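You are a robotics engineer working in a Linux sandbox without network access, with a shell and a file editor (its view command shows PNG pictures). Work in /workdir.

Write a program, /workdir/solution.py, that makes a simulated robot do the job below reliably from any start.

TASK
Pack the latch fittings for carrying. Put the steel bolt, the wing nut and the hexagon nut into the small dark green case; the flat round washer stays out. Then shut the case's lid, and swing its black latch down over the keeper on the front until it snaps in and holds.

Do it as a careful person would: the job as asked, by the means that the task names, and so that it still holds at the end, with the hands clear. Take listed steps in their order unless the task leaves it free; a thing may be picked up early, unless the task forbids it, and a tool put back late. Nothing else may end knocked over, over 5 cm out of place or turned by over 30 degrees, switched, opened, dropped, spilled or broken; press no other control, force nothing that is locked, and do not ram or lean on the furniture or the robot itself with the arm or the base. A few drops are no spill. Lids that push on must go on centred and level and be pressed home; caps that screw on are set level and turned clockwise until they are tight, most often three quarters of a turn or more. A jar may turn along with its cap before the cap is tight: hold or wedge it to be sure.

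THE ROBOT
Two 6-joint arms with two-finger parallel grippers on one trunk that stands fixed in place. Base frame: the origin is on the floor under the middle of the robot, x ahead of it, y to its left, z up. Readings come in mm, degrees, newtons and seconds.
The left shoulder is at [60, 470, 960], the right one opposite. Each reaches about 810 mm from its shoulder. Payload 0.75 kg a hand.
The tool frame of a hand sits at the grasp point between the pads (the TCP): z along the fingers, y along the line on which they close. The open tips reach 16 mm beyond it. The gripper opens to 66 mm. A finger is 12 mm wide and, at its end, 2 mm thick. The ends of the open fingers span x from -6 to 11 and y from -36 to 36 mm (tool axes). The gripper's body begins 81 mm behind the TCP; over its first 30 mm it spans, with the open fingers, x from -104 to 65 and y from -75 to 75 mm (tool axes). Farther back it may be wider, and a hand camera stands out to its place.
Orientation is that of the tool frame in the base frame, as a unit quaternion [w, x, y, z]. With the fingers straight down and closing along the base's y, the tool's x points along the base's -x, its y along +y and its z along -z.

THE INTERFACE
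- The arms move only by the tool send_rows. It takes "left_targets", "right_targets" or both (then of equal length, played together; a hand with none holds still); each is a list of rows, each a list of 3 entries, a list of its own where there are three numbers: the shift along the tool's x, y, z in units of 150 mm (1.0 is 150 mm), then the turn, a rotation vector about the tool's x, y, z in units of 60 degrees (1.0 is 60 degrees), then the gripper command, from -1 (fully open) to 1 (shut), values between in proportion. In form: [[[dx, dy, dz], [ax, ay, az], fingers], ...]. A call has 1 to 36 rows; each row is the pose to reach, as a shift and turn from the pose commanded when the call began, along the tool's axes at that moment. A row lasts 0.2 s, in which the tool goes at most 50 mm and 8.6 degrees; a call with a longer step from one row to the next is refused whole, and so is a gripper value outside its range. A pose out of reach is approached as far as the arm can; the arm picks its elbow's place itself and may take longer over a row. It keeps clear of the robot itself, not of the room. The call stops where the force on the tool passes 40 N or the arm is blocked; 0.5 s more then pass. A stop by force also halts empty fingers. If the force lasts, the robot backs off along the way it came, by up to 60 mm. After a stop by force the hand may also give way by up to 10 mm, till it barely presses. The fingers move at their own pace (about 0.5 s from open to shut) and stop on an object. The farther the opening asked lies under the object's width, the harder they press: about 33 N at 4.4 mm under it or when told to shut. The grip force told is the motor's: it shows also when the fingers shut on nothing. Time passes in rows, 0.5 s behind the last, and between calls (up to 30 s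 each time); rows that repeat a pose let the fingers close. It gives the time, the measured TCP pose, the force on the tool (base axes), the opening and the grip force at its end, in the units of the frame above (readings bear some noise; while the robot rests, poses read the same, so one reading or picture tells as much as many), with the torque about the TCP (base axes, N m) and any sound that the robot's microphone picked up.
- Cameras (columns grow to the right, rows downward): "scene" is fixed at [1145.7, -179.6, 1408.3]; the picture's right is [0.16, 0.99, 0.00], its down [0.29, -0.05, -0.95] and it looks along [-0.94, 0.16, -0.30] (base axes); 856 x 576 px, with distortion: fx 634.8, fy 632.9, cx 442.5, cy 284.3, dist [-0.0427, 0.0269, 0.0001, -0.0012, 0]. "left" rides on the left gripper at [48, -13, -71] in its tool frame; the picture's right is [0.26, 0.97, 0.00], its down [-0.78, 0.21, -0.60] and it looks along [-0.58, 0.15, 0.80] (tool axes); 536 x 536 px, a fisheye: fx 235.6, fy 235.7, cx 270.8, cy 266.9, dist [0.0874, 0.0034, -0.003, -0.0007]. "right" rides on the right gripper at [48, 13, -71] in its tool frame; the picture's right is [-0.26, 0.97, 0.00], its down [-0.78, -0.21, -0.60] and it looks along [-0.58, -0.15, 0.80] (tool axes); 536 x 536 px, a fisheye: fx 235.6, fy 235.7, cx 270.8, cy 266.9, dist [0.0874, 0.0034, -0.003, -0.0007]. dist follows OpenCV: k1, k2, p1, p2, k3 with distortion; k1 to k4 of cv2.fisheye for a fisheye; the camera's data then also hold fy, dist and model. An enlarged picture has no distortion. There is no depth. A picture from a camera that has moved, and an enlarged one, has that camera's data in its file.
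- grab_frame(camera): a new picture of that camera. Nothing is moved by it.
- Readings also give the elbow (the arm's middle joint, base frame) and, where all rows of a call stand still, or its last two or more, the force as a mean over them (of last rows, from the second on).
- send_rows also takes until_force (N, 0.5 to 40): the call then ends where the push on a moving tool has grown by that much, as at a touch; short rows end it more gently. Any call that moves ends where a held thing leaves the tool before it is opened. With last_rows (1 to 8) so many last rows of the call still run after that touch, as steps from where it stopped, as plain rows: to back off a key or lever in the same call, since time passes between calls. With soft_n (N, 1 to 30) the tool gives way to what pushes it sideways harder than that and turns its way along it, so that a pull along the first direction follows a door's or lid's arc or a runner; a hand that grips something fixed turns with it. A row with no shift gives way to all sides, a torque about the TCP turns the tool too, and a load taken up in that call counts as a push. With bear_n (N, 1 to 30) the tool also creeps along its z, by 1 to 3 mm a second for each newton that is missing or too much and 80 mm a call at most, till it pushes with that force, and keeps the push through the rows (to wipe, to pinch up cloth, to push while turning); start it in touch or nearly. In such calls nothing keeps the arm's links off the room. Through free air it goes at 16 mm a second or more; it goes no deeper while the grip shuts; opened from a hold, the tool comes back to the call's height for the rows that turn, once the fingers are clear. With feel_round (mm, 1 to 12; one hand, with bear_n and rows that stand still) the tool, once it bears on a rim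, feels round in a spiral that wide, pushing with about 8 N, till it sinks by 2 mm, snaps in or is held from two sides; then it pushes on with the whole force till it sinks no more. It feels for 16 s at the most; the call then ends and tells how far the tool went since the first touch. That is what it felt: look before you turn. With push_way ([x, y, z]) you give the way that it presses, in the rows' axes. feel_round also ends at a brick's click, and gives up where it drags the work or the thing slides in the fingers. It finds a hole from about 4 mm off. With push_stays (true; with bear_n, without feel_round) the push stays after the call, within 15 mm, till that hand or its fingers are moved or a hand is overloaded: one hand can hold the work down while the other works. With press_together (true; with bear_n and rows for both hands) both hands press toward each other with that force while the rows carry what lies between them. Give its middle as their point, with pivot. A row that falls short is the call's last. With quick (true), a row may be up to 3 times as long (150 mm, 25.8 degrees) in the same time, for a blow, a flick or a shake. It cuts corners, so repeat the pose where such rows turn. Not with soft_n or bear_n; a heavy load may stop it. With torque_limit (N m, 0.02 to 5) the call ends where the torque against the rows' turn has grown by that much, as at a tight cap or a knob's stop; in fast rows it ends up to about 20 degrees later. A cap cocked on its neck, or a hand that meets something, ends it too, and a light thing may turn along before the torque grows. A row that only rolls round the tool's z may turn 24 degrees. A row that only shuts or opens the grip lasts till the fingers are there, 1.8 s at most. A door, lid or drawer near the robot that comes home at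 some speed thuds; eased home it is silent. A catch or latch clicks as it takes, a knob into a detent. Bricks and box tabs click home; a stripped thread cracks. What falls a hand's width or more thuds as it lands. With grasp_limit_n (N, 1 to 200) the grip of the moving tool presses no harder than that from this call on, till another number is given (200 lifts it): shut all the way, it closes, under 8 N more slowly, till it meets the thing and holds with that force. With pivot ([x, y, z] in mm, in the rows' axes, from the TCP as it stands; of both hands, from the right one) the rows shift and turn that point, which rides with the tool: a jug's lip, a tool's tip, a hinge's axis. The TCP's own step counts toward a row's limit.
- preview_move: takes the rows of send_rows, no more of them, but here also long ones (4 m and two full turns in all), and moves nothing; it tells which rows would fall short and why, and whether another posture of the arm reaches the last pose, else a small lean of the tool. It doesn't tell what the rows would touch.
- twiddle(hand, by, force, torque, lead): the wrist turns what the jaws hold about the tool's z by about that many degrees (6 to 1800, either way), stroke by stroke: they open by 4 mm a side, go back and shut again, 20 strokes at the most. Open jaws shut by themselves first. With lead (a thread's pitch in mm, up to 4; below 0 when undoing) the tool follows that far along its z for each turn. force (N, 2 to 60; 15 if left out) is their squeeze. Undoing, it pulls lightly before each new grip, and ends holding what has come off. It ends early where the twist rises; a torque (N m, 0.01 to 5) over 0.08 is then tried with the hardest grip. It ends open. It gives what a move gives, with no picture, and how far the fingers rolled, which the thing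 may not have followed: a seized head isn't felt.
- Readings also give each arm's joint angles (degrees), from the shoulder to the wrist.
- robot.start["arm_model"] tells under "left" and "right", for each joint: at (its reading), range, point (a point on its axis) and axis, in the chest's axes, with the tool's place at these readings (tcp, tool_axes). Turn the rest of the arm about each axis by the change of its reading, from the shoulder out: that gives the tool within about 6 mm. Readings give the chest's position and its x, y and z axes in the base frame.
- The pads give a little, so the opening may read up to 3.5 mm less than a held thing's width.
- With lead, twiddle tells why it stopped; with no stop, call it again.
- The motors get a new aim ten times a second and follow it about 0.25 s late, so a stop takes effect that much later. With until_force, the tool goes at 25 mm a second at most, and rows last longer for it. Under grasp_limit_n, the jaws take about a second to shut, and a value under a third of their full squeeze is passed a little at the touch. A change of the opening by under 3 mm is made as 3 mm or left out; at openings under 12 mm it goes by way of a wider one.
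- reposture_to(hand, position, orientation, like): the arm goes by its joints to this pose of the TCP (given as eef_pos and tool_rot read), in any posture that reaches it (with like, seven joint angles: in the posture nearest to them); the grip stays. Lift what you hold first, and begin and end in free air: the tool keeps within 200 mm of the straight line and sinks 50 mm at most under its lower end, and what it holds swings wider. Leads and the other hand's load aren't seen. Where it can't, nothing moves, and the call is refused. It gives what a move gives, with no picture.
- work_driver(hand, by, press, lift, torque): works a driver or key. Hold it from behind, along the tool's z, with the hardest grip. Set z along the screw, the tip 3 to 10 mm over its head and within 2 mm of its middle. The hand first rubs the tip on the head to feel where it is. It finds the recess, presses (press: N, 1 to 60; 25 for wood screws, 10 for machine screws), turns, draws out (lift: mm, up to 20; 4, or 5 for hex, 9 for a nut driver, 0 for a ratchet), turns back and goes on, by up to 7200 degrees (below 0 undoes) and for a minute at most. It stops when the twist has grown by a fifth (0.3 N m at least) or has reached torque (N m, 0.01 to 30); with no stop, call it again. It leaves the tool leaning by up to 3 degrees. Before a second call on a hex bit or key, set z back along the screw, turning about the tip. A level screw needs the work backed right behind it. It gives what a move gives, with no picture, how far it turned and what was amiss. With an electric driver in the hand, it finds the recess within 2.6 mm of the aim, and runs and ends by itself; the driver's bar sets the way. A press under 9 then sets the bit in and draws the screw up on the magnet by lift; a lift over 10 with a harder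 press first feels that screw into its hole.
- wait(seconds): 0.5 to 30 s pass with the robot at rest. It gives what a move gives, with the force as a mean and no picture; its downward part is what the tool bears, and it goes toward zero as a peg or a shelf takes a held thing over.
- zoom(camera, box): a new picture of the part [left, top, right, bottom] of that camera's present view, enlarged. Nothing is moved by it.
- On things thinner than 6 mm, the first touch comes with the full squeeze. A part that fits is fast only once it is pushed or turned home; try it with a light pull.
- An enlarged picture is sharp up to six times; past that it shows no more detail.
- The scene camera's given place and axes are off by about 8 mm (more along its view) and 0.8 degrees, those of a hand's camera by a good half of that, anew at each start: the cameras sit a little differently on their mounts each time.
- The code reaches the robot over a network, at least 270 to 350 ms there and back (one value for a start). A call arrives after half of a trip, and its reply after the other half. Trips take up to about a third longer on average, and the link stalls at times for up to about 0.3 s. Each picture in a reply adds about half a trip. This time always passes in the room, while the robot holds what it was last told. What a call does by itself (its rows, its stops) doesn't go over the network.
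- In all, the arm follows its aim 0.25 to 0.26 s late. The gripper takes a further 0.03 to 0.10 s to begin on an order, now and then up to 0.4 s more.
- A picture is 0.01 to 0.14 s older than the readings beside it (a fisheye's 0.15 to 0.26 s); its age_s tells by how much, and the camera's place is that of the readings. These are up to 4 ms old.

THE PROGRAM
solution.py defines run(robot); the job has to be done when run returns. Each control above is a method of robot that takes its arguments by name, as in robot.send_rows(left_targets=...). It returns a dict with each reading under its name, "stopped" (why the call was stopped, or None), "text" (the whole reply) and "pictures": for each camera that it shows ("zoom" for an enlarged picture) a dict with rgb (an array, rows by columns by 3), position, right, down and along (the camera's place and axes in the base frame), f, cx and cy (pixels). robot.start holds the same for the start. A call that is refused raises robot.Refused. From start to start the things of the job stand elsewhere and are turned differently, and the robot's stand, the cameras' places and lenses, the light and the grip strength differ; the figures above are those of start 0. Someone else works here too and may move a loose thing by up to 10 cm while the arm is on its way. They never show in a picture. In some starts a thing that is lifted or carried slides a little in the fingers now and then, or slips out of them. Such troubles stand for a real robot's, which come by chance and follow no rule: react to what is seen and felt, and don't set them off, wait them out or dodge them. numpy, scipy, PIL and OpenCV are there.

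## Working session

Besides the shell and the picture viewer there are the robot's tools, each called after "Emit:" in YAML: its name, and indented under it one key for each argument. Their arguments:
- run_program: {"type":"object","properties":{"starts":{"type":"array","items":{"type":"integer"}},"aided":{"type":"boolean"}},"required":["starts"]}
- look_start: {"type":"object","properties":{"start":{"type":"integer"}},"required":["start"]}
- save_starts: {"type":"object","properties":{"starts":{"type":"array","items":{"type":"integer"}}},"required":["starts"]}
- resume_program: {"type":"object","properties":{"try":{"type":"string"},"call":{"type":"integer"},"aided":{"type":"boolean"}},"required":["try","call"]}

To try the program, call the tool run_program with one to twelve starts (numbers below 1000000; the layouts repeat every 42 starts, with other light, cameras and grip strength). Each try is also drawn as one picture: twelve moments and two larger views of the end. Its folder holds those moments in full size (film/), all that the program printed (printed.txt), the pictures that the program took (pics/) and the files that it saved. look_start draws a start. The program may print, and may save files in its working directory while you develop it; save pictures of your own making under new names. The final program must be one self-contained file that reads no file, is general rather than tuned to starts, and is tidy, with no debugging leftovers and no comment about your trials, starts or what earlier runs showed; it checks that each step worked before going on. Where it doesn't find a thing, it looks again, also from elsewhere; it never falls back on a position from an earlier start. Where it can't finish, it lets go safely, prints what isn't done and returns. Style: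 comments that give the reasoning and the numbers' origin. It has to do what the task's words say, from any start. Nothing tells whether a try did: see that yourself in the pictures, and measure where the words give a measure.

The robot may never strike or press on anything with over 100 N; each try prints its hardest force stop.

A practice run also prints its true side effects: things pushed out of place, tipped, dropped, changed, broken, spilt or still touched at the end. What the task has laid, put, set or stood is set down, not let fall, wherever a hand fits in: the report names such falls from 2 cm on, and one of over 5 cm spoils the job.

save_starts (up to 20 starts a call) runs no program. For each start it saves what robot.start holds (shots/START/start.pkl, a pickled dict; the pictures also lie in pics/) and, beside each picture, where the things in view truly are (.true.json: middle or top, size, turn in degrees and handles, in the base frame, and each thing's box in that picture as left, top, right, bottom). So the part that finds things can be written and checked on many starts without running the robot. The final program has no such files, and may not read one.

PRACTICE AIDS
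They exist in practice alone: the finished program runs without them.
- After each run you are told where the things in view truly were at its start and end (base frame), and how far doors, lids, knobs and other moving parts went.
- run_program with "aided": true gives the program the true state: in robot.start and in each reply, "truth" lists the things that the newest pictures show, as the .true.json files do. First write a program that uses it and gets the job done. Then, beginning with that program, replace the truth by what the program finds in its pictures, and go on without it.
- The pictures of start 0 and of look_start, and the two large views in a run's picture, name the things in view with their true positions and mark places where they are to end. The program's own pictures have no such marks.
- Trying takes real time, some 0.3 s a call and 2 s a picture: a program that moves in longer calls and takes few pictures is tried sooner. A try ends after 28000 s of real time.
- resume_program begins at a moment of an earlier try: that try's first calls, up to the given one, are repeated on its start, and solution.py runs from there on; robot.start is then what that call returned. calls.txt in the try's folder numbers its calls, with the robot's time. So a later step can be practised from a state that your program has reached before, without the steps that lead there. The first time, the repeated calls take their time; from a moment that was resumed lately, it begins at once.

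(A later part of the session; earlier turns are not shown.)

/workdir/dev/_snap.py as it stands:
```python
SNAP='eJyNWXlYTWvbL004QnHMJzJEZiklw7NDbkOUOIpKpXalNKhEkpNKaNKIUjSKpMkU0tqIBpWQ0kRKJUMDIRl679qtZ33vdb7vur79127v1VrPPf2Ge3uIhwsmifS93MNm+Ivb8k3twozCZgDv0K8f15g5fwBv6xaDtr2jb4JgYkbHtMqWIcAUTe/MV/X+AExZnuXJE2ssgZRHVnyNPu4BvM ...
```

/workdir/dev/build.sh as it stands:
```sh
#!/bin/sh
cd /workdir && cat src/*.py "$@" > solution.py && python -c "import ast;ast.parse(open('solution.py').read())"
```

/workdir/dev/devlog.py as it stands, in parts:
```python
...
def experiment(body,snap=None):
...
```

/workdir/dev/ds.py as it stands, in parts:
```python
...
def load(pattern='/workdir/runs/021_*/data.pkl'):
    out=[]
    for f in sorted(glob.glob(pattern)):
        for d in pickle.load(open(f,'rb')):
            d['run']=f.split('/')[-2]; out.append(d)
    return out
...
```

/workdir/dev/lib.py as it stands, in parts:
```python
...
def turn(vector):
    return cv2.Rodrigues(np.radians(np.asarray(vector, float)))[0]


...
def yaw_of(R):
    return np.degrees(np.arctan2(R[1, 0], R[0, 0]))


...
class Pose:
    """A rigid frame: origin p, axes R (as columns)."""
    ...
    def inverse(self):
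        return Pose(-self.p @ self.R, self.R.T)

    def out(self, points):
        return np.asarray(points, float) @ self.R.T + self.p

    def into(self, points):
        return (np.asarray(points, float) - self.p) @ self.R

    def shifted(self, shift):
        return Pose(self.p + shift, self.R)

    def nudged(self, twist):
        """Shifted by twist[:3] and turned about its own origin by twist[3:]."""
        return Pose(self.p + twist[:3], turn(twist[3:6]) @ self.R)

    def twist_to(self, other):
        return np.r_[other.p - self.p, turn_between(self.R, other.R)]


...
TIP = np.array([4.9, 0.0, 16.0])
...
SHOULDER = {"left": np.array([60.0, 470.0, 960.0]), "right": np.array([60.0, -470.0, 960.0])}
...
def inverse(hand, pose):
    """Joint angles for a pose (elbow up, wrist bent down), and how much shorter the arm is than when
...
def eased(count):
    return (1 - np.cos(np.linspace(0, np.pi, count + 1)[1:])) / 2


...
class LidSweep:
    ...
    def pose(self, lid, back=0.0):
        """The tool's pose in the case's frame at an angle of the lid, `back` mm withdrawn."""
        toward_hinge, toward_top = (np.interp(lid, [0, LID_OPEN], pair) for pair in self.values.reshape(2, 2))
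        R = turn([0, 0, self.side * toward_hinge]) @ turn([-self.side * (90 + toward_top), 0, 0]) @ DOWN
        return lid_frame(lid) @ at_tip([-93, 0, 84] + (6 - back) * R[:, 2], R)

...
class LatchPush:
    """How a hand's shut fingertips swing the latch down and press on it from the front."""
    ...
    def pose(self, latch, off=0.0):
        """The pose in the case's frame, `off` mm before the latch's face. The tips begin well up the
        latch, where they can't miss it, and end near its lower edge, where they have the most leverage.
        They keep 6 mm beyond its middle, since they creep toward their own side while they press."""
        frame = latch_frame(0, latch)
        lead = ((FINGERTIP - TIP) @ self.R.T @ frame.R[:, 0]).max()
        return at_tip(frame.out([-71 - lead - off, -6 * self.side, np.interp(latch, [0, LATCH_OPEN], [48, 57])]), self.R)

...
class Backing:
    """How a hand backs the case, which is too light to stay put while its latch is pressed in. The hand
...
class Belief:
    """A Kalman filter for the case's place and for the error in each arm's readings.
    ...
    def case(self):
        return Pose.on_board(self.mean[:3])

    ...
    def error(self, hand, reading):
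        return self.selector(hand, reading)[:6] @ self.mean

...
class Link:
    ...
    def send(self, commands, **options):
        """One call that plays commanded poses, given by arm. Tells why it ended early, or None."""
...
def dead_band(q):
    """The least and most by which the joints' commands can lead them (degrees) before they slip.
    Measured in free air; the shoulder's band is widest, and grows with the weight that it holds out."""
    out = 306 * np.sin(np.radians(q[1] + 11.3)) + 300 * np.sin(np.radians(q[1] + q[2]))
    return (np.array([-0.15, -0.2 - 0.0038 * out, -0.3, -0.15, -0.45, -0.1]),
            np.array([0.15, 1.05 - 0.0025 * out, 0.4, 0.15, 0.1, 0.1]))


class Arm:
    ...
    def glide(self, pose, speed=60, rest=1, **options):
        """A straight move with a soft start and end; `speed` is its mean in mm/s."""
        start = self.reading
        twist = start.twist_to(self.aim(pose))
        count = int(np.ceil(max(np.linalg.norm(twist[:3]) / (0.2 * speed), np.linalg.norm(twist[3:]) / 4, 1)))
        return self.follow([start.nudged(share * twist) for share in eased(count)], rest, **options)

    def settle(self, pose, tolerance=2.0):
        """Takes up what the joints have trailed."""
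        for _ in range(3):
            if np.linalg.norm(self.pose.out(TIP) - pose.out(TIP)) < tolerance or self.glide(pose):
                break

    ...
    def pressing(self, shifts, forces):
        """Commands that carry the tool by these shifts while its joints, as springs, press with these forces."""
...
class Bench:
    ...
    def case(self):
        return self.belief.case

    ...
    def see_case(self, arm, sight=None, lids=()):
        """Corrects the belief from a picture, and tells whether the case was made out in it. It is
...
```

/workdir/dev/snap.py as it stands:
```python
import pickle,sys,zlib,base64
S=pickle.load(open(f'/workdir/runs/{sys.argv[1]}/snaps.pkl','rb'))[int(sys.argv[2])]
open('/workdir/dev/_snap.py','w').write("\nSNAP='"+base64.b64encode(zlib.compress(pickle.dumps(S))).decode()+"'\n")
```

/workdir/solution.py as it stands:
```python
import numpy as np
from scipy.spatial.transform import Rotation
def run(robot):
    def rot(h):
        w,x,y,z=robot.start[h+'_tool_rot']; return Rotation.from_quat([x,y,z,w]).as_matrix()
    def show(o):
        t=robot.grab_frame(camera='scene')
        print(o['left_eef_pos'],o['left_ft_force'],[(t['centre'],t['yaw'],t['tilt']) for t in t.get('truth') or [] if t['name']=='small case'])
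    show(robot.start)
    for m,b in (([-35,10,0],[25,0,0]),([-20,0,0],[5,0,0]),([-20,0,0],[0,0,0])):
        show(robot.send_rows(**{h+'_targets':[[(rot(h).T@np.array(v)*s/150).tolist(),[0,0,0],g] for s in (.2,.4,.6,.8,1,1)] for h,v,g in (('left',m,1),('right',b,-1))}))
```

```bash
cd /workdir && grep -v "\] case" runs/038_start1021/notes.txt | tail -14 | cut -c1-260; tail -22 runs/038_start1021/calls.txt
```

```text
[79 p27]   down [ 1.5 -0.6  0.4] 15.4
[80 p27] packed nut
[83 p28]    TRUE nut [466.0, -213.0, 1024.0] -> [458.0, -216.0, 929.0] 54.0 0
[84 p29] inside [('wing nut', False, 6.3, array([ 10.1, -16.1])), ('nut', False, 5.7, array([-19.6,  -4.7])), ('bolt', False, 4.9, array([ 5.8, 15.8]))]
[84 p29] sweep right 0.3 35 14 [ 14.1   6.4 -28.1   0. ]
[94 p32] latch right [(0.1, 35, 6), (2.5, 17, 8)]
[106 p35]   squeeze 0 (array([-75.,  -1.,  40.]), array([  6., -20., -11.])) (array([60., -1., 82.]), array([-0., -2., -4.])) [481.0, -211.0, 958.0] -92.0 t0 lid -0.0 latch 5.7
[107 p35]   squeeze 5 (array([-73.,   1.,  40.]), array([  4., -23.,  -5.])) (array([60.,  0., 82.]), array([-6., -3., -3.])) [483.0, -211.0, 958.0] -92.0 t0 lid -0.0 latch 5.3
[108 p35]   squeeze 10 (array([-72.,   4.,  39.]), array([ -1., -22.,  -4.])) (array([60.,  3., 82.]), array([ 2., -2.,  1.])) [483.0, -208.0, 958.0] -92.0 t0 lid -0.0 latch 4.6
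[109 p35]   squeeze 15 (array([-71.,   6.,  39.]), array([ -6., -21.,  -1.])) (array([60.,  4., 82.]), array([-4., -3.,  1.])) [484.0, -207.0, 958.0] -93.0 t0 lid -0.0 latch 4.0
[110 p35]   squeeze 21 (array([-71.,   8.,  38.]), array([-12., -17.,  -0.])) (array([58.,  6., 81.]), array([-4., -4.,  5.])) [483.0, -205.0, 958.0] -92.0 t0 lid -0.0 latch 1.2
[111 p35]    REPLY None ['heard: click']
[111 p35]   squeeze 26 (array([-71.,  10.,  37.]), array([-14., -24.,   0.])) (array([57.,  9., 81.]), array([ 7., -3.,  5.])) [481.0, -202.0, 958.0] -92.0 t0 lid -0.0 latch -0.0
[112 p35]   released (array([-71.,  12.,  36.]), array([-3.,  9.,  0.])) (array([56.,  9., 80.]), array([ 0., -2.,  3.])) [480.0, -202.0, 958.0] -92.0 t0 lid 0.2 latch -0.0
97 283.4 s send_rows
98 284.6 s send_rows
99 292.6 s send_rows
100 292.9 s grab_frame
101 295.6 s send_rows
102 295.9 s grab_frame
103 297.6 s send_rows
104 298.8 s send_rows
105 303.7 s send_rows
106 305.4 s send_rows
107 307.0 s send_rows
108 308.7 s send_rows
109 310.3 s send_rows
110 312.0 s send_rows
111 313.7 s send_rows
112 315.7 s send_rows
113 317.6 s send_rows
114 318.8 s send_rows
115 321.5 s send_rows
116 329.7 s send_rows
117 331.1 s send_rows
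118 336.9 s send_rows
```

```bash
cd /workdir && python dev/snap.py 038_start1021 113 && cat > dev/exp20.py <<'EOF'
AIMS=[(-6,48),(-6,44),(-10,46),(-2,46),(-6,52),(-10,50),(-2,42),(-10,42),(-6,46),(-2,50)]
def true_case(robot):
    return np.array([t for t in robot.grab_frame(camera='scene')['truth'] if t['name']=='small case'][0]['centre'][:2])
def body(job,robot):
    pusher,backer=job.arms['left'],job.arms['right']
    push=LatchPush('left',job.case); backing=Backing('right',job.case)
    for y,z in AIMS:
        job.see_case(pusher)
        backer.glide(job.case@backing.pose(10)); backer.settle(job.case@backing.pose(5),3)
        P=lambda off: job.case@push.pose(0,off).shifted([0,y+6,z-48])
        pusher.glide(P(20)); pusher.glide(P(2)); pusher.settle(P(1),2)
        t0=job.case.into(pusher.pose.out(TIP))
        job.link.sounds.clear()
        inward, aside, rows = job.case.R[:, 0], job.case.R[:, 1] * pusher.side, np.arange(24)
        forces, pulls = np.interp(rows, [3, 31], [0, 36]), np.interp(rows, [12, 31, 43], [0, 7, 18])
        shifts = np.outer(0.4 * (rows + 1), aside)
        ramps = {pusher: pusher.pressing(shifts, np.outer(forces + 2, inward) - np.outer(pulls, UP)),
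                 backer: backer.pressing(shifts, np.outer(0.9 * forces, -inward - 0.2 * UP))}
        for d in range(0,24,8): job.link.send({a:r[d:d+8] for a,r in ramps.items()})
        slack = {arm: arm.command.twist_to(arm.pressing([np.zeros(3)], [np.zeros(3)])[0]) for arm in ramps}
        job.link.send({arm: [arm.command.nudged(share * twist) for share in eased(6)] for arm, twist in slack.items()})
        job.see_case(pusher); t1=job.case.into(pusher.pose.out(TIP))
        c0=true_case(robot)
        pusher.glide(pusher.pose.shifted(job.case.R @ [-30, 0, 7]))
        c1=true_case(robot)
        print((y,z),t0.round(),t1.round(),c0,c1-c0,round(yaw_of(job.case.R)))
        if np.linalg.norm(c1-c0)>10: print('STUCK'); break
run=experiment(body,SNAP)
EOF
dev/build.sh dev/devlog.py dev/_snap.py dev/exp20.py
```

```text
(no output)
```

Emit:
resume_program:
  try: "038_start1021"
  call: 113
  aided: true

```text
start 1021: the program ran to its end; ended at 524 s after 143 calls; force stops 0; side effects: bit case was pushed out of place; bit case is still touched; bit case lid is still touched; picture: runs/050_start1021/film.png
truly, at the start (base frame, mm): bolt middle [256.0, 72.0, 930.0], turned 147.0 degrees; small case middle [475.0, -212.0, 958.0], turned -92.0 degrees; wing nut middle [242.0, -279.0, 931.0], turned 27.0 degrees; nut middle [352.0, 60.0, 925.0], turned -42.0 degrees; small case lid middle [578.0, -216.0, 1054.0], turned to 105.0 degrees (shut 0.0, open 105.0); small case latch middle [596.0, -217.0, 1139.0], turned to 80.0 degrees (shut 0.0, open 80.0); glue spreader middle [525.0, 405.0, 1021.0], turned -65.0 degrees; washer middle [450.0, -360.0, 922.0], turned -90.0 degrees; cut-off glue bottle middle [525.0, 405.0, 885.0],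 turned -90.0 degrees; laminate chip middle [340.0, -515.0, 751.0], turned -30.0 degrees; used sanding disc middle [485.0, 255.0, 851.0], turned -90.0 degrees; grinder pad middle [485.0, 255.0, 844.0], turned to 0.0 degrees (shut 0.0, open 360.0); laminate chip middle [440.0, 425.0, 751.0], turned 30.0 degrees; laminate chip middle [425.0, 335.0, 751.0], turned -65.0 degrees; staple gun lever middle [523.0, 742.0, 878.0], turned to -0.0 degrees (shut 0.0, open 24.0)
truly, at the end (base frame, mm): bolt middle [522.0, -124.0, 934.0], turned -40.0 degrees; small case middle [498.0, -130.0, 958.0], turned -119.0 degrees; wing nut middle [500.0, -149.0, 935.0], turned 149.0 degrees; nut middle [480.0, -125.0, 929.0], turned 28.0 degrees; small case lid middle [502.0, -133.0, 1015.0], turned to -0.0 degrees (shut 0.0, open 105.0); small case latch middle [438.0, -97.0, 987.0], turned to -0.0 degrees (shut 0.0, open 80.0); laminated sleeve middle [433.0, -173.0, 835.0], turned -86.0 degrees; washer middle [450.0, -360.0, 922.0], turned -90.0 degrees; used sanding disc middle [485.0, 255.0, 851.0], turned -90.0 degrees; grinder pad middle [485.0, 255.0, 844.0], turned to 0.0 degrees (shut 0.0, open 360.0); angle grinder middle [606.0, 255.0, 786.0], turned -180.0 degrees; glue spreader middle [525.0, 405.0, 1021.0], turned -65.0 degrees; laminate chip middle [425.0, 335.0, 751.0], turned -65.0 degrees
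truly, parts that move: small case lid turns from 0 (shut) to 105 (open) degrees: 105 at the start, -0 to 105 on the way, -0 at the end; small case latch turns from 0 (shut) to 80 (open) degrees: 80 at the start, -0 to 80 on the way, -0 at the end; grinder pad turns from 0 (shut) to 360 (open) degrees: 0 at the start, 0 to 0 on the way, 0 at the end; staple gun lever turns from 0 (shut) to 24 (open) degrees: -0 at the start, -0 to -0 on the way, -0 at the end
(-6, 48) [-75.  -7.  47.] [-79.   4.  36.] [ 495. -195.] [-1.  0.] -9
(-6, 44) [-74.  -6.  43.] [-72.   3.  31.] [ 507. -188.] [0. 0.] -11
(-10, 46) [-76. -11.  45.] [-69.   3.  31.] [ 516. -183.] [0. 0.] -11
(-2, 46) [-75.  -2.  46.] [-76.   4.  41.] [ 525. -179.] [-1.  0.] -15
(-6, 52) [-89.  -4.  51.] [-77.   9.  49.] [ 527. -174.] [0. 0.] -18
(-10, 50) [-92.   0.  57.] [-70.  22.  59.] [ 525. -168.] [-1.  0.] -19
(-2, 42) [-99.  16.  64.] [-74.  40.  66.] [ 521. -162.] [0. 0.] -23
(-10, 42) [-96.  30.  71.] [-82.  57.  69.] [ 516. -155.] [0. 0.] -24
(-6, 46) [-100.   31.   70.] [-71.  56.  69.] [ 509. -147.] [0. 0.] -25
(-2, 50) [-90.  49.  70.] [-71.  83.  70.] [ 498. -130.] [0. 0.] -24
['bolt', 'wing nut', 'nut'] [] 144 42 629
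```

```bash
cd /workdir && cat > dev/t_sq2.py <<'EOF'
import sys,pickle,numpy as np
sys.path.insert(0,'/workdir/dev')
from lib import *
np.set_printoptions(precision=1,suppress=True,linewidth=220)
d='/workdir/runs/'+sys.argv[1]; h=sys.argv[2]
log=pickle.load(open(d+'/log.pkl','rb')); S=pickle.load(open(d+'/snaps.pkl','rb'))
for c in range(int(sys.argv[3]),int(sys.argv[4])):
    if log[c][0]!='send_rows' or h+'_targets' not in log[c][1]: continue
    o=log[c][2]; w,x,y,z=o[h+'_tool_rot']; rd=Pose(o[h+'_eef_pos'],Rotation.from_quat([x,y,z,w]).as_matrix())
    B=Belief(); B.mean=np.array(S[c]['mean']); pose=rd.nudged(B.error(h,rd)); cmd=Pose(*S[c]['arms'][h]['command'])
    q=inverse(h,rd)[0]; lo,hi=dead_band(q)
    print(c,B.case.into(pose.out(TIP)),q,'lead',inverse(h,cmd)[0]-q,'band1',np.array([lo[1],hi[1]]),np.array(o[h+'_ft_force']))
EOF
python dev/t_sq2.py 038_start1021 left 99 114; python dev/t_sq2.py 050_start1021 left 1 32;  python dev/t_sq2.py 032_start13 left 95 130 2>&1 | tail -22
```

```text
99 [-144.3   -5.5  124.4] [-74.7  41.4  55.   61.5  24.8 -69.1] lead [-0.1 -0.4 -0.2 -0.3 -0.9 -0.4] band1 [-2.3 -0.3] [-3.3 18.3  2.6]
101 [-94.7  -6.8 101.5] [-69.3  47.3  48.7  58.8  22.1 -65.2] lead [ 0.1 -0.2 -1.1 -1.7  0.2  1.3] band1 [-2.3 -0.3] [-7.  22.7  2. ]
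103 [-91.3  -6.9  87.5] [-68.6  47.2  50.9  60.   20.2 -65.6] lead [ 0.1 -3.4  0.6 -0.1 -0.3 -0.5] band1 [-2.3 -0.3] [  8.3 -26.8  -5.3]
104 [-93.1  -5.2  98.6] [-68.8  46.   51.4  60.7  20.6 -67.1] lead [-0.1 -3.1  0.3 -1.1 -0.1  0.4] band1 [-2.3 -0.3] [  9.6 -25.4  -6.8]
105 [-79.1  -6.2  49.6] [-67.3  50.4  52.7  76.   16.8 -82.3] lead [ 0.2 -0.2 -0.7 -1.2 -0.1  0.6] band1 [-2.3 -0.4] [-8.8 17.   7.1]
106 [-74.9  -1.3  40.3] [-66.8  50.5  53.6  76.   16.6 -81.6] lead [ 0.2 -2.8  0.2  1.3 -0.2 -2. ] band1 [-2.3 -0.4] [  5.6 -20.1 -11.1]
107 [-72.7   1.3  39.7] [-66.5  50.2  54.5  78.9  16.2 -84.6] lead [ 1.1 -2.9 -0.  -0.4  0.4 -0.1] band1 [-2.3 -0.3] [  4.2 -22.7  -4.6]
108 [-72.3   3.8  39.4] [-66.4  49.7  55.5  81.1  16.3 -86.9] lead [ 2.3 -2.8 -0.4 -1.5  0.5  1. ] band1 [-2.3 -0.3] [ -0.7 -22.5  -4.4]
109 [-71.3   5.7  39.3] [-66.3  49.4  55.9  80.6  16.2 -86.5] lead [ 3.4 -2.6  0.   0.2  0.8 -0.6] band1 [-2.3 -0.3] [ -5.7 -20.6  -0.9]
110 [-70.7   7.8  38.2] [-66.3  49.2  56.6  83.   16.6 -89. ] lead [ 4.6 -2.3  0.1 -1.1  0.7  0.8] band1 [-2.3 -0.3] [-12.3 -16.7  -0.3]
111 [-71.4  10.2  36.9] [-66.2  48.7  57.6  83.8  16.5 -89.6] lead [ 5.8 -1.8 -0.1 -0.8  1.   0.3] band1 [-2.3 -0.3] [-13.7 -23.7   0.2]
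112 [-71.1  11.6  36.1] [-66.2  48.6  58.   84.   16.8 -89.3] lead [ 0.1 -1.6 -0.5 -0.4 -0.1 -0.2] band1 [-2.3 -0.3] [-2.8  9.2  0.1]
113 [-114.8   12.4   35.4] [-70.5  44.4  65.6  90.7  21.  -97.2] lead [-0.2 -3.1  0.4 -0.  -0.1 -0.5] band1 [-2.2 -0.3] [  8.8 -20.1  -8. ]
6 [-92.8  -4.1  46.5] [ -64.8   44.9   63.8  104.     9.1 -109.2] lead [-0.1 -0.1 -0.7 -0.1 -0.2 -0.4] band1 [-2.2 -0.3] [-8.6 11.9  8.7]
7 [-77.6  -6.3  47.7] [-63.6  47.3  59.2  89.6   7.4 -94.3] lead [ 0.3  0.1 -0.9  0.5 -0.4 -0.9] band1 [-2.3 -0.3] [-8.4 10.7 10.4]
8 [-74.5  -6.6  47.3] [-63.4  47.8  58.4  90.    7.3 -95.1] lead [ 0.3 -0.1 -0.8 -1.  -0.3  0.1] band1 [-2.3 -0.3] [-7.6  9.  10.7]
9 [-70.1   0.7  39. ] [-62.7  47.7  59.7  94.2   7.  -98.7] lead [ 1.1 -2.8  0.1  0.5  0.2 -1. ] band1 [-2.3 -0.3] [  0.8 -10.7 -10.4]
10 [-65.3   6.6  38.1] [ -62.    47.4   60.4   97.1    6.8 -101.6] lead [ 2.7 -2.7  0.5  2.2  1.  -2.7] band1 [-2.3 -0.3] [ -8.2 -10.2  -9.3]
11 [-65.9   9.5  37.1] [ -62.    46.9   61.5  102.     7.  -106.4] lead [ 4.9 -2.   0.6  1.8  1.4 -2.6] band1 [-2.3 -0.3] [-12.9 -11.9  -6.3]
12 [-66.8  10.8  36.2] [ -62.    46.7   61.9   99.6    7.1 -103.3] lead [ 0.2 -1.7 -0.   2.6  0.  -3.1] band1 [-2.3 -0.3] [ 3.8 -7.2 -7.6]
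15 [-108.6    3.9   33.9] [ -64.7   43.2   68.5  108.8   10.3 -113.1] lead [-0.1 -3.   0.5  1.8  0.  -2.3] band1 [-2.2 -0.3] [ 11.7 -16.1 -11.4]
20 [-94.6  -6.5  41.8] [ -63.7   44.8   64.8  107.4    8.6 -114.3] lead [ 0.2 -0.4 -0.3  0.9 -0.2 -1.4] band1 [-2.2 -0.3] [-8.3 11.5 10. ]
21 [-76.8  -6.7  43.8] [-62.2  47.1  60.1  93.9   6.7 -98.3] lead [ 0.2 -0.2 -0.4  1.4 -0.2 -2. ] band1 [-2.3 -0.3] [-7.8 10.5 10.1]
22 [-73.9  -5.8  43.1] [ -62.    47.4   59.8   96.4    6.6 -100.9] lead [ 0.1 -0.3 -0.4 -0.7  0.3 -0.2] band1 [-2.3 -0.3] [-7.3  9.6 11.7]
23 [-65.3   4.9  34.8] [ -60.8   47.4   60.8   97.9    6.2 -101.8] lead [ 0.7 -2.8  0.4  3.6  0.3 -4.1] band1 [-2.3 -0.3] [  3.6 -11.8 -14.7]
24 [-64.1   8.8  33.6] [ -60.6   47.    61.9  104.1    6.4 -107.6] lead [ 2.6 -2.7  0.3  2.4  0.9 -3.3] band1 [-2.3 -0.3] [ -3.2 -11.6  -9.4]
25 [-62.8  13.6  32.9] [ -60.3   46.5   63.2  112.4    6.9 -116.1] lead [ 4.6 -1.9  0.1 -1.   0.9  0.3] band1 [-2.3 -0.3] [-10.5 -13.1  -6.9]
26 [-63.   14.8  32. ] [ -60.3   46.3   63.5  110.6    7.  -113.5] lead [ 0.1 -1.7 -0.2  1.6  0.  -2.5] band1 [-2.3 -0.3] [ 1.7 -3.6 -3.6]
29 [-100.5    4.7   28.2] [ -62.5   42.5   70.8  119.2    9.8 -122.8] lead [-0.5 -2.9  0.3  0.1  0.6 -0.7] band1 [-2.2 -0.3] [ 13.1 -15.8 -10.5]
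107 [-144.3    0.6  123.7] [-76.   40.7  56.1  65.1  29.6 -76.7] lead [-0.2 -0.2 -0.8 -0.9 -0.2  0.5] band1 [-2.2 -0.3] [-4.8 20.1  1.9]
109 [-93.8  -1.4 103. ] [-70.2  47.3  46.9  57.3  27.4 -67.2] lead [ 0.2 -0.6 -0.1 -0.4 -0.3 -0.4] band1 [-2.3 -0.4] [-8.3 23.6  0.5]
111 [-91.1  -1.6  88.8] [-69.5  47.   50.   59.6  25.1 -69.3] lead [ 0.2 -3.7  1.5  0.7 -1.1 -1.3] band1 [-2.3 -0.3] [  7.7 -28.2  -4.5]
112 [-92.2   0.1  96.6] [-69.3  45.7  51.5  60.7  23.9 -70.8] lead [ 0.1 -3.6  1.  -0.  -0.5 -0.6] band1 [-2.3 -0.3] [  8.3 -28.6  -4.7]
113 [-79.5  -1.5  51.1] [-68.1  49.8  52.5  72.1  21.  -82.1] lead [ 0.3 -0.4 -0.1  0.4 -0.4 -1.1] band1 [-2.3 -0.4] [-8.6 18.4  5.8]
114 [-76.6   0.5  48. ] [-67.8  49.9  53.   73.6  20.6 -83. ] lead [ 0.3 -2.8  0.6 -0.5 -0.  -0.2] band1 [-2.3 -0.4] [  7.3 -19.4  -5.8]
115 [-71.6   5.7  43.5] [-67.3  49.7  54.   74.9  20.6 -84.4] lead [ 1.1 -3.   0.3 -0.8  0.1  0.3] band1 [-2.3 -0.3] [  4.3 -24.7  -0.9]
116 [-70.5   8.4  43.3] [-67.1  49.3  54.8  74.8  20.4 -84.1] lead [ 2.1 -2.9  0.2  0.3  0.5 -0.9] band1 [-2.3 -0.3] [-4.1 -9.2 -0.5]
117 [-70.1  10.3  42.9] [-67.1  49.   55.4  75.8  20.5 -85.2] lead [ 3.3 -2.6  0.4  0.2  0.6 -0.7] band1 [-2.3 -0.3] [ -5.  -24.8   0.2]
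118 [-67.9  13.6  42. ] [-66.8  48.6  56.1  75.9  20.4 -85.4] lead [ 4.2 -2.2  0.5  0.9  0.9 -1.4] band1 [-2.3 -0.3] [ -8.5 -23.1  -0.3]
119 [-69.4  15.1  41.5] [-66.9  48.2  56.7  75.8  20.7 -84.8] lead [ 0.3 -1.9 -0.2  0.2 -0.2 -0.7] band1 [-2.3 -0.3] [-4.5  9.5 -0.2]
120 [-113.2   16.3   41.4] [-71.1  44.   64.3  82.4  24.4 -92.9] lead [-0.3 -2.9  0.1 -0.2  0.2 -0.2] band1 [-2.2 -0.3] [  9.4 -23.2  -6.8]
123 [-217.9  664.   221.6] [ -0.3 -19.2  90.2  -3.  109.5   0.2] lead [ 0.4 -0.9  0.4 -0.2  0.3  0.4] band1 [-1.1  0.4] [12.9 -1.1  9.7]
124 [-218.   664.1  221.3] [ -0.2 -19.2  90.3  -3.  109.6   0.2] lead [ 0.3 -0.9  0.4 -0.2  0.3  0.4] band1 [-1.1  0.4] [11.9 -1.6  9.5]
Traceback (most recent call last):
  File "/workdir/dev/t_sq2.py", line 8, in <module>
    if log[c][0]!='send_rows' or h+'_targets' not in log[c][1]: continue
       ~~~^^^
IndexError: list index out of range
```

```bash
cd /workdir && cat > solution.py <<'EOF'
import numpy as np
from scipy.spatial.transform import Rotation
def run(robot):
    def rot(h):
        w,x,y,z=robot.start[h+'_tool_rot']; return Rotation.from_quat([x,y,z,w]).as_matrix()
    def show(o):
        t=robot.grab_frame(camera='scene')
        print(o['left_eef_pos'],o['left_ft_force'],[(t['centre'],t['yaw'],t['tilt']) for t in t.get('truth') or [] if t['name']=='small case'])
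    show(robot.start)
    for m,b in (([25,0,0],[-20,0,0]),([0,0,25],[0,0,0]),([0,0,20],[0,0,0]),([-25,0,-25],[20,0,0]),([-20,0,0],[0,0,0]),([-20,0,0],[0,0,0])):
        show(robot.send_rows(**{h+'_targets':[[(rot(h).T@np.array(v)*s/150).tolist(),[0,0,0],g] for s in (.2,.4,.6,.8,1,1)] for h,v,g in (('left',m,1),('right',b,-1))}))
EOF
```

```text
(no output)
```

Emit:
resume_program:
  try: "037_start1021"
  call: 133
  aided: true

```text
start 1021: the program ran to its end; ended at 364 s after 13 calls; force stops 0; side effects: bit case latch1 is still touched; picture: runs/051_start1021/film.png
truly, at the start (base frame, mm): bolt middle [256.0, 72.0, 930.0], turned 147.0 degrees; small case middle [475.0, -212.0, 958.0], turned -92.0 degrees; wing nut middle [242.0, -279.0, 931.0], turned 27.0 degrees; nut middle [352.0, 60.0, 925.0], turned -42.0 degrees; small case lid middle [578.0, -216.0, 1054.0], turned to 105.0 degrees (shut 0.0, open 105.0); small case latch middle [596.0, -217.0, 1139.0], turned to 80.0 degrees (shut 0.0, open 80.0); glue spreader middle [525.0, 405.0, 1021.0], turned -65.0 degrees; washer middle [450.0, -360.0, 922.0], turned -90.0 degrees; cut-off glue bottle middle [525.0, 405.0, 885.0], turned -90.0 degrees; laminate chip middle [340.0, -515.0, 751.0], turned -30.0 degrees; used sanding disc middle [485.0, 255.0, 851.0], turned -90.0 degrees; grinder pad middle [485.0, 255.0, 844.0], turned to 0.0 degrees (shut 0.0, open 360.0); laminate chip middle [440.0, 425.0, 751.0], turned 30.0 degrees; laminate chip middle [425.0, 335.0, 751.0], turned -65.0 degrees; staple gun lever middle [523.0, 742.0, 878.0], turned to -0.0 degrees (shut 0.0, open 24.0)
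truly, at the end (base frame, mm): small case middle [445.0, -184.0, 959.0], turned -79.0 degrees; small case lid middle [451.0, -183.0, 1016.0], turned to 0.3 degrees (shut 0.0, open 105.0); small case latch middle [378.0, -197.0, 989.0], turned to 0.0 degrees (shut 0.0, open 80.0); laminated sleeve middle [433.0, -173.0, 835.0], turned -86.0 degrees; washer middle [450.0, -360.0, 922.0], turned -90.0 degrees; laminate chip middle [340.0, -515.0, 751.0], turned -30.0 degrees; laminate chip middle [670.0, -550.0, 751.0], turned 50.0 degrees
truly, parts that move: small case lid turns from 0 (shut) to 105 (open) degrees: 105 at the start, -0 to 105 on the way, 0.3 at the end; small case latch turns from 0 (shut) to 80 (open) degrees: 80 at the start, 0 to 80 on the way, 0 at the end; grinder pad turns from 0 (shut) to 360 (open) degrees: 0 at the start, 0 to 0 on the way, 0 at the end; staple gun lever turns from 0 (shut) to 24 (open) degrees: -0 at the start, -0 to -0 on the way, -0 at the end
[408.3, -178.9, 972.4] [-3.9, 7.3, -0.2] [([480.0, -202.0, 958.0], -93.0, 0)]
[402.7, -193.4, 979.8] [-19.7, 20.9, 8.2] [([474.0, -214.0, 962.0], -91.0, 3)]
[402.8, -194.5, 987.2] [-13.9, 11.6, -0.1] [([473.0, -215.0, 965.0], -91.0, 6)]
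[404.0, -195.5, 999.5] [-15.3, 16.9, -5.9] [([473.0, -216.0, 971.0], -91.0, 12)]
[405.8, -181.9, 975.6] [6.2, -23.4, -9.9] [([478.0, -204.0, 959.0], -92.0, 1)]
[393.2, -177.9, 973.4] [10.1, -21.8, -10.4] [([465.0, -186.0, 958.0], -81.0, 0)]
[374.1, -178.2, 974.6] [9.0, -21.8, -10.4] [([445.0, -184.0, 959.0], -79.0, 1)]
```

```bash
cd /workdir && sed -i 's/for m,b in (.*):$/for m,b in (([25,8,0],[-20,0,0]),([0,25,0],[0,-10,0]),([0,25,0],[0,-10,0]),([-25,0,0],[20,10,0]),([-20,0,0],[0,0,0]),([-20,0,0],[0,0,0])):/' solution.py && grep "for m,b" solution.py
```

```text
    for m,b in (([25,8,0],[-20,0,0]),([0,25,0],[0,-10,0]),([0,25,0],[0,-10,0]),([-25,0,0],[20,10,0]),([-20,0,0],[0,0,0]),([-20,0,0],[0,0,0])):
```

Emit:
resume_program:
  try: "037_start1021"
  call: 133
  aided: true

```text
start 1021: the program ran to its end; ended at 364 s after 13 calls; force stops 0; side effects: bit case was pushed out of place; picture: runs/052_start1021/film.png
truly, at the start (base frame, mm): bolt middle [256.0, 72.0, 930.0], turned 147.0 degrees; small case middle [475.0, -212.0, 958.0], turned -92.0 degrees; wing nut middle [242.0, -279.0, 931.0], turned 27.0 degrees; nut middle [352.0, 60.0, 925.0], turned -42.0 degrees; small case lid middle [578.0, -216.0, 1054.0], turned to 105.0 degrees (shut 0.0, open 105.0); small case latch middle [596.0, -217.0, 1139.0], turned to 80.0 degrees (shut 0.0, open 80.0); glue spreader middle [525.0, 405.0, 1021.0], turned -65.0 degrees; washer middle [450.0, -360.0, 922.0], turned -90.0 degrees; cut-off glue bottle middle [525.0, 405.0, 885.0], turned -90.0 degrees; laminate chip middle [340.0, -515.0, 751.0], turned -30.0 degrees; used sanding disc middle [485.0, 255.0, 851.0], turned -90.0 degrees; grinder pad middle [485.0, 255.0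, 844.0], turned to 0.0 degrees (shut 0.0, open 360.0); laminate chip middle [440.0, 425.0, 751.0], turned 30.0 degrees; laminate chip middle [425.0, 335.0, 751.0], turned -65.0 degrees; staple gun lever middle [523.0, 742.0, 878.0], turned to -0.0 degrees (shut 0.0, open 24.0)
truly, at the end (base frame, mm): small case middle [475.0, -191.0, 958.0], turned -124.0 degrees; small case lid middle [479.0, -194.0, 1015.0], turned to -0.0 degrees (shut 0.0, open 105.0); small case latch middle [419.0, -152.0, 987.0], turned to -0.0 degrees (shut 0.0, open 80.0); laminated sleeve middle [433.0, -173.0, 835.0], turned -86.0 degrees; washer middle [450.0, -360.0, 922.0], turned -90.0 degrees; used sanding disc middle [485.0, 255.0, 851.0], turned -90.0 degrees; grinder pad middle [485.0, 255.0, 844.0], turned to 0.0 degrees (shut 0.0, open 360.0); laminate chip middle [340.0, -515.0, 751.0], turned -30.0 degrees; laminate chip middle [670.0, -550.0, 751.0], turned 50.0 degrees
truly, parts that move: small case lid turns from 0 (shut) to 105 (open) degrees: 105 at the start, -0 to 105 on the way, -0 at the end; small case latch turns from 0 (shut) to 80 (open) degrees: 80 at the start, -0 to 80 on the way, -0 at the end; grinder pad turns from 0 (shut) to 360 (open) degrees: 0 at the start, 0 to 0 on the way, 0 at the end; staple gun lever turns from 0 (shut) to 24 (open) degrees: -0 at the start, -0 to -0 on the way, -0 at the end
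[408.3, -178.9, 972.4] [-3.9, 7.3, -0.2] [([480.0, -202.0, 958.0], -93.0, 0)]
[400.6, -186.7, 977.4] [-19.6, 16.1, 7.0] [([472.0, -208.0, 961.0], -91.0, 2)]
[404.9, -164.7, 972.1] [-5.3, -15.8, -5.8] [([475.0, -203.0, 958.0], -105.0, 0)]
[424.8, -129.1, 966.8] [3.5, -12.3, -6.8] [([478.0, -194.0, 958.0], -124.0, 0)]
[412.5, -120.1, 959.6] [12.0, -17.0, -8.2] [([475.0, -191.0, 958.0], -124.0, 0)]
[392.3, -119.8, 959.2] [9.7, -17.3, -7.2] [([475.0, -191.0, 958.0], -124.0, 0)]
[372.6, -120.9, 960.7] [9.5, -18.2, -8.0] [([475.0, -191.0, 958.0], -124.0, 0)]
```

```bash
cd /workdir && cat > dev/t_band.py <<'EOF'
import sys,pickle,glob,numpy as np
sys.path.insert(0,'/workdir/dev')
from lib import *
np.set_printoptions(precision=4,suppress=True,linewidth=220)
D=[]
for n,d in enumerate(sorted(glob.glob('/workdir/runs/03[2-8]_start*'))):
    try: log=pickle.load(open(d+'/log.pkl','rb')); S=pickle.load(open(d+'/snaps.pkl','rb'))
    except: continue
    for c in range(1,len(log)-1):
        if log[c][0]!='send_rows' or log[c][2]['stopped'] or 'out of reach' in log[c][2]['text'] or c not in S or c-1 not in S: continue
        hs=[h for h in SHOULDER if h+'_targets' in log[c][1]]
        if len(hs)!=1: continue
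        h=hs[0]; rows=log[c][1][h+'_targets']
        if len(rows)<5 or not S[c]['arms'][h]['command_known']: continue
        o=log[c][2]; w,x,y,z=o[h+'_tool_rot']; rd=Pose(o[h+'_eef_pos'],Rotation.from_quat([x,y,z,w]).as_matrix())
        if rd.out(TIP)[2]<945: continue
        c0=Pose(*S[c-1]['arms'][h]['command'])
        Q=np.array([inverse(h,c0@Pose(np.array(r[0])*150,turn(np.array(r[1])*60)))[0] for r in rows])
        q=inverse(h,rd)[0]; lead=Q[-1]-q
        k=min(6,len(Q)-1); dq=Q[-1]-Q[-1-k]; mono=np.all(np.diff(Q[-1-k:],axis=0)*np.sign(dq)>-1e-3,axis=0)
        out=306*np.sin(np.radians(q[1]+11.3))+300*np.sin(np.radians(q[1]+q[2]))
        hand=200*rd.R[:2,2]@[np.cos(np.radians(q[0])),np.sin(np.radians(q[0]))]
        D.append((n,h=='left',out,hand,lead[1],dq[1]*mono[1],lead[2],dq[2]*mono[2],300*np.sin(np.radians(q[1]+q[2]))))
D=np.array(D); pickle.dump(D,open('/workdir/dev/band.pkl','wb'))
for name,li,di,oi in (('shoulder',4,5,2),('elbow',6,7,8)):
  for side,m in (('low',D[:,di]<-2.5),('high',D[:,di]>2.5)):
    E=D[m]
    for cols in ([oi],[oi,3]):
        A=np.c_[np.ones(len(E)),E[:,cols]]; w=np.ones(len(E))
        for _ in range(6):
            b=np.linalg.lstsq(A*w[:,None],E[:,li]*w,rcond=None)[0]; r=E[:,li]-A@b; w=1/np.sqrt(1+(r/0.5)**2)
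        g=E[:,0]*2+E[:,1]; mu={k:np.median(r[g==k]) for k in set(g) if (g==k).sum()>=4}
        print(name,side,len(E),b,'mad',np.median(abs(r)).round(3),'per-arm sd',np.std(list(mu.values())).round(3))
E=D[D[:,5]<-2.5]
for lo,hi in ((0,300),(300,400),(400,480),(480,530),(530,620)):
    print(lo,hi,[(int(m.sum()),np.median(E[m,4]-(-0.2-0.0038*E[m,2])).round(2)) if m.any() else None for a,b in ((-100,40),(40,100),(100,150),(150,201)) for m in [(E[:,2]>lo)&(E[:,2]<hi)&(E[:,3]>a)&(E[:,3]<b)]])
EOF
python dev/t_band.py
```

```text
shoulder low 660 [ 0.3596 -0.0057] mad 0.159 per-arm sd 0.15
shoulder low 660 [ 0.3752 -0.0056 -0.0018] mad 0.139 per-arm sd 0.15
shoulder high 750 [ 0.9268 -0.0022] mad 0.179 per-arm sd 0.161
shoulder high 750 [ 0.9411 -0.0022 -0.0005] mad 0.177 per-arm sd 0.16
elbow low 979 [-2.0718  0.0059] mad 0.282 per-arm sd 0.243
elbow low 979 [-2.6988  0.0079  0.0014] mad 0.276 per-arm sd 0.238
elbow high 729 [0.3564 0.    ] mad 0.18 per-arm sd 0.168
elbow high 729 [ 0.6954 -0.0011 -0.0005] mad 0.185 per-arm sd 0.167
0 300 [(236, np.float64(0.16)), (91, np.float64(0.05)), (21, np.float64(-0.1)), (11, np.float64(-0.11))]
300 400 [(51, np.float64(-0.04)), (21, np.float64(-0.29)), (14, np.float64(-0.22)), (2, np.float64(-0.21))]
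400 480 [(28, np.float64(-0.36)), (63, np.float64(-0.34)), (1, np.float64(-0.44)), None]
480 530 [(40, np.float64(-0.29)), (41, np.float64(-0.4)), (5, np.float64(-0.6)), None]
530 620 [(20, np.float64(-0.36)), (10, np.float64(-0.41)), (3, np.float64(-0.51)), (2, np.float64(-0.76))]
```

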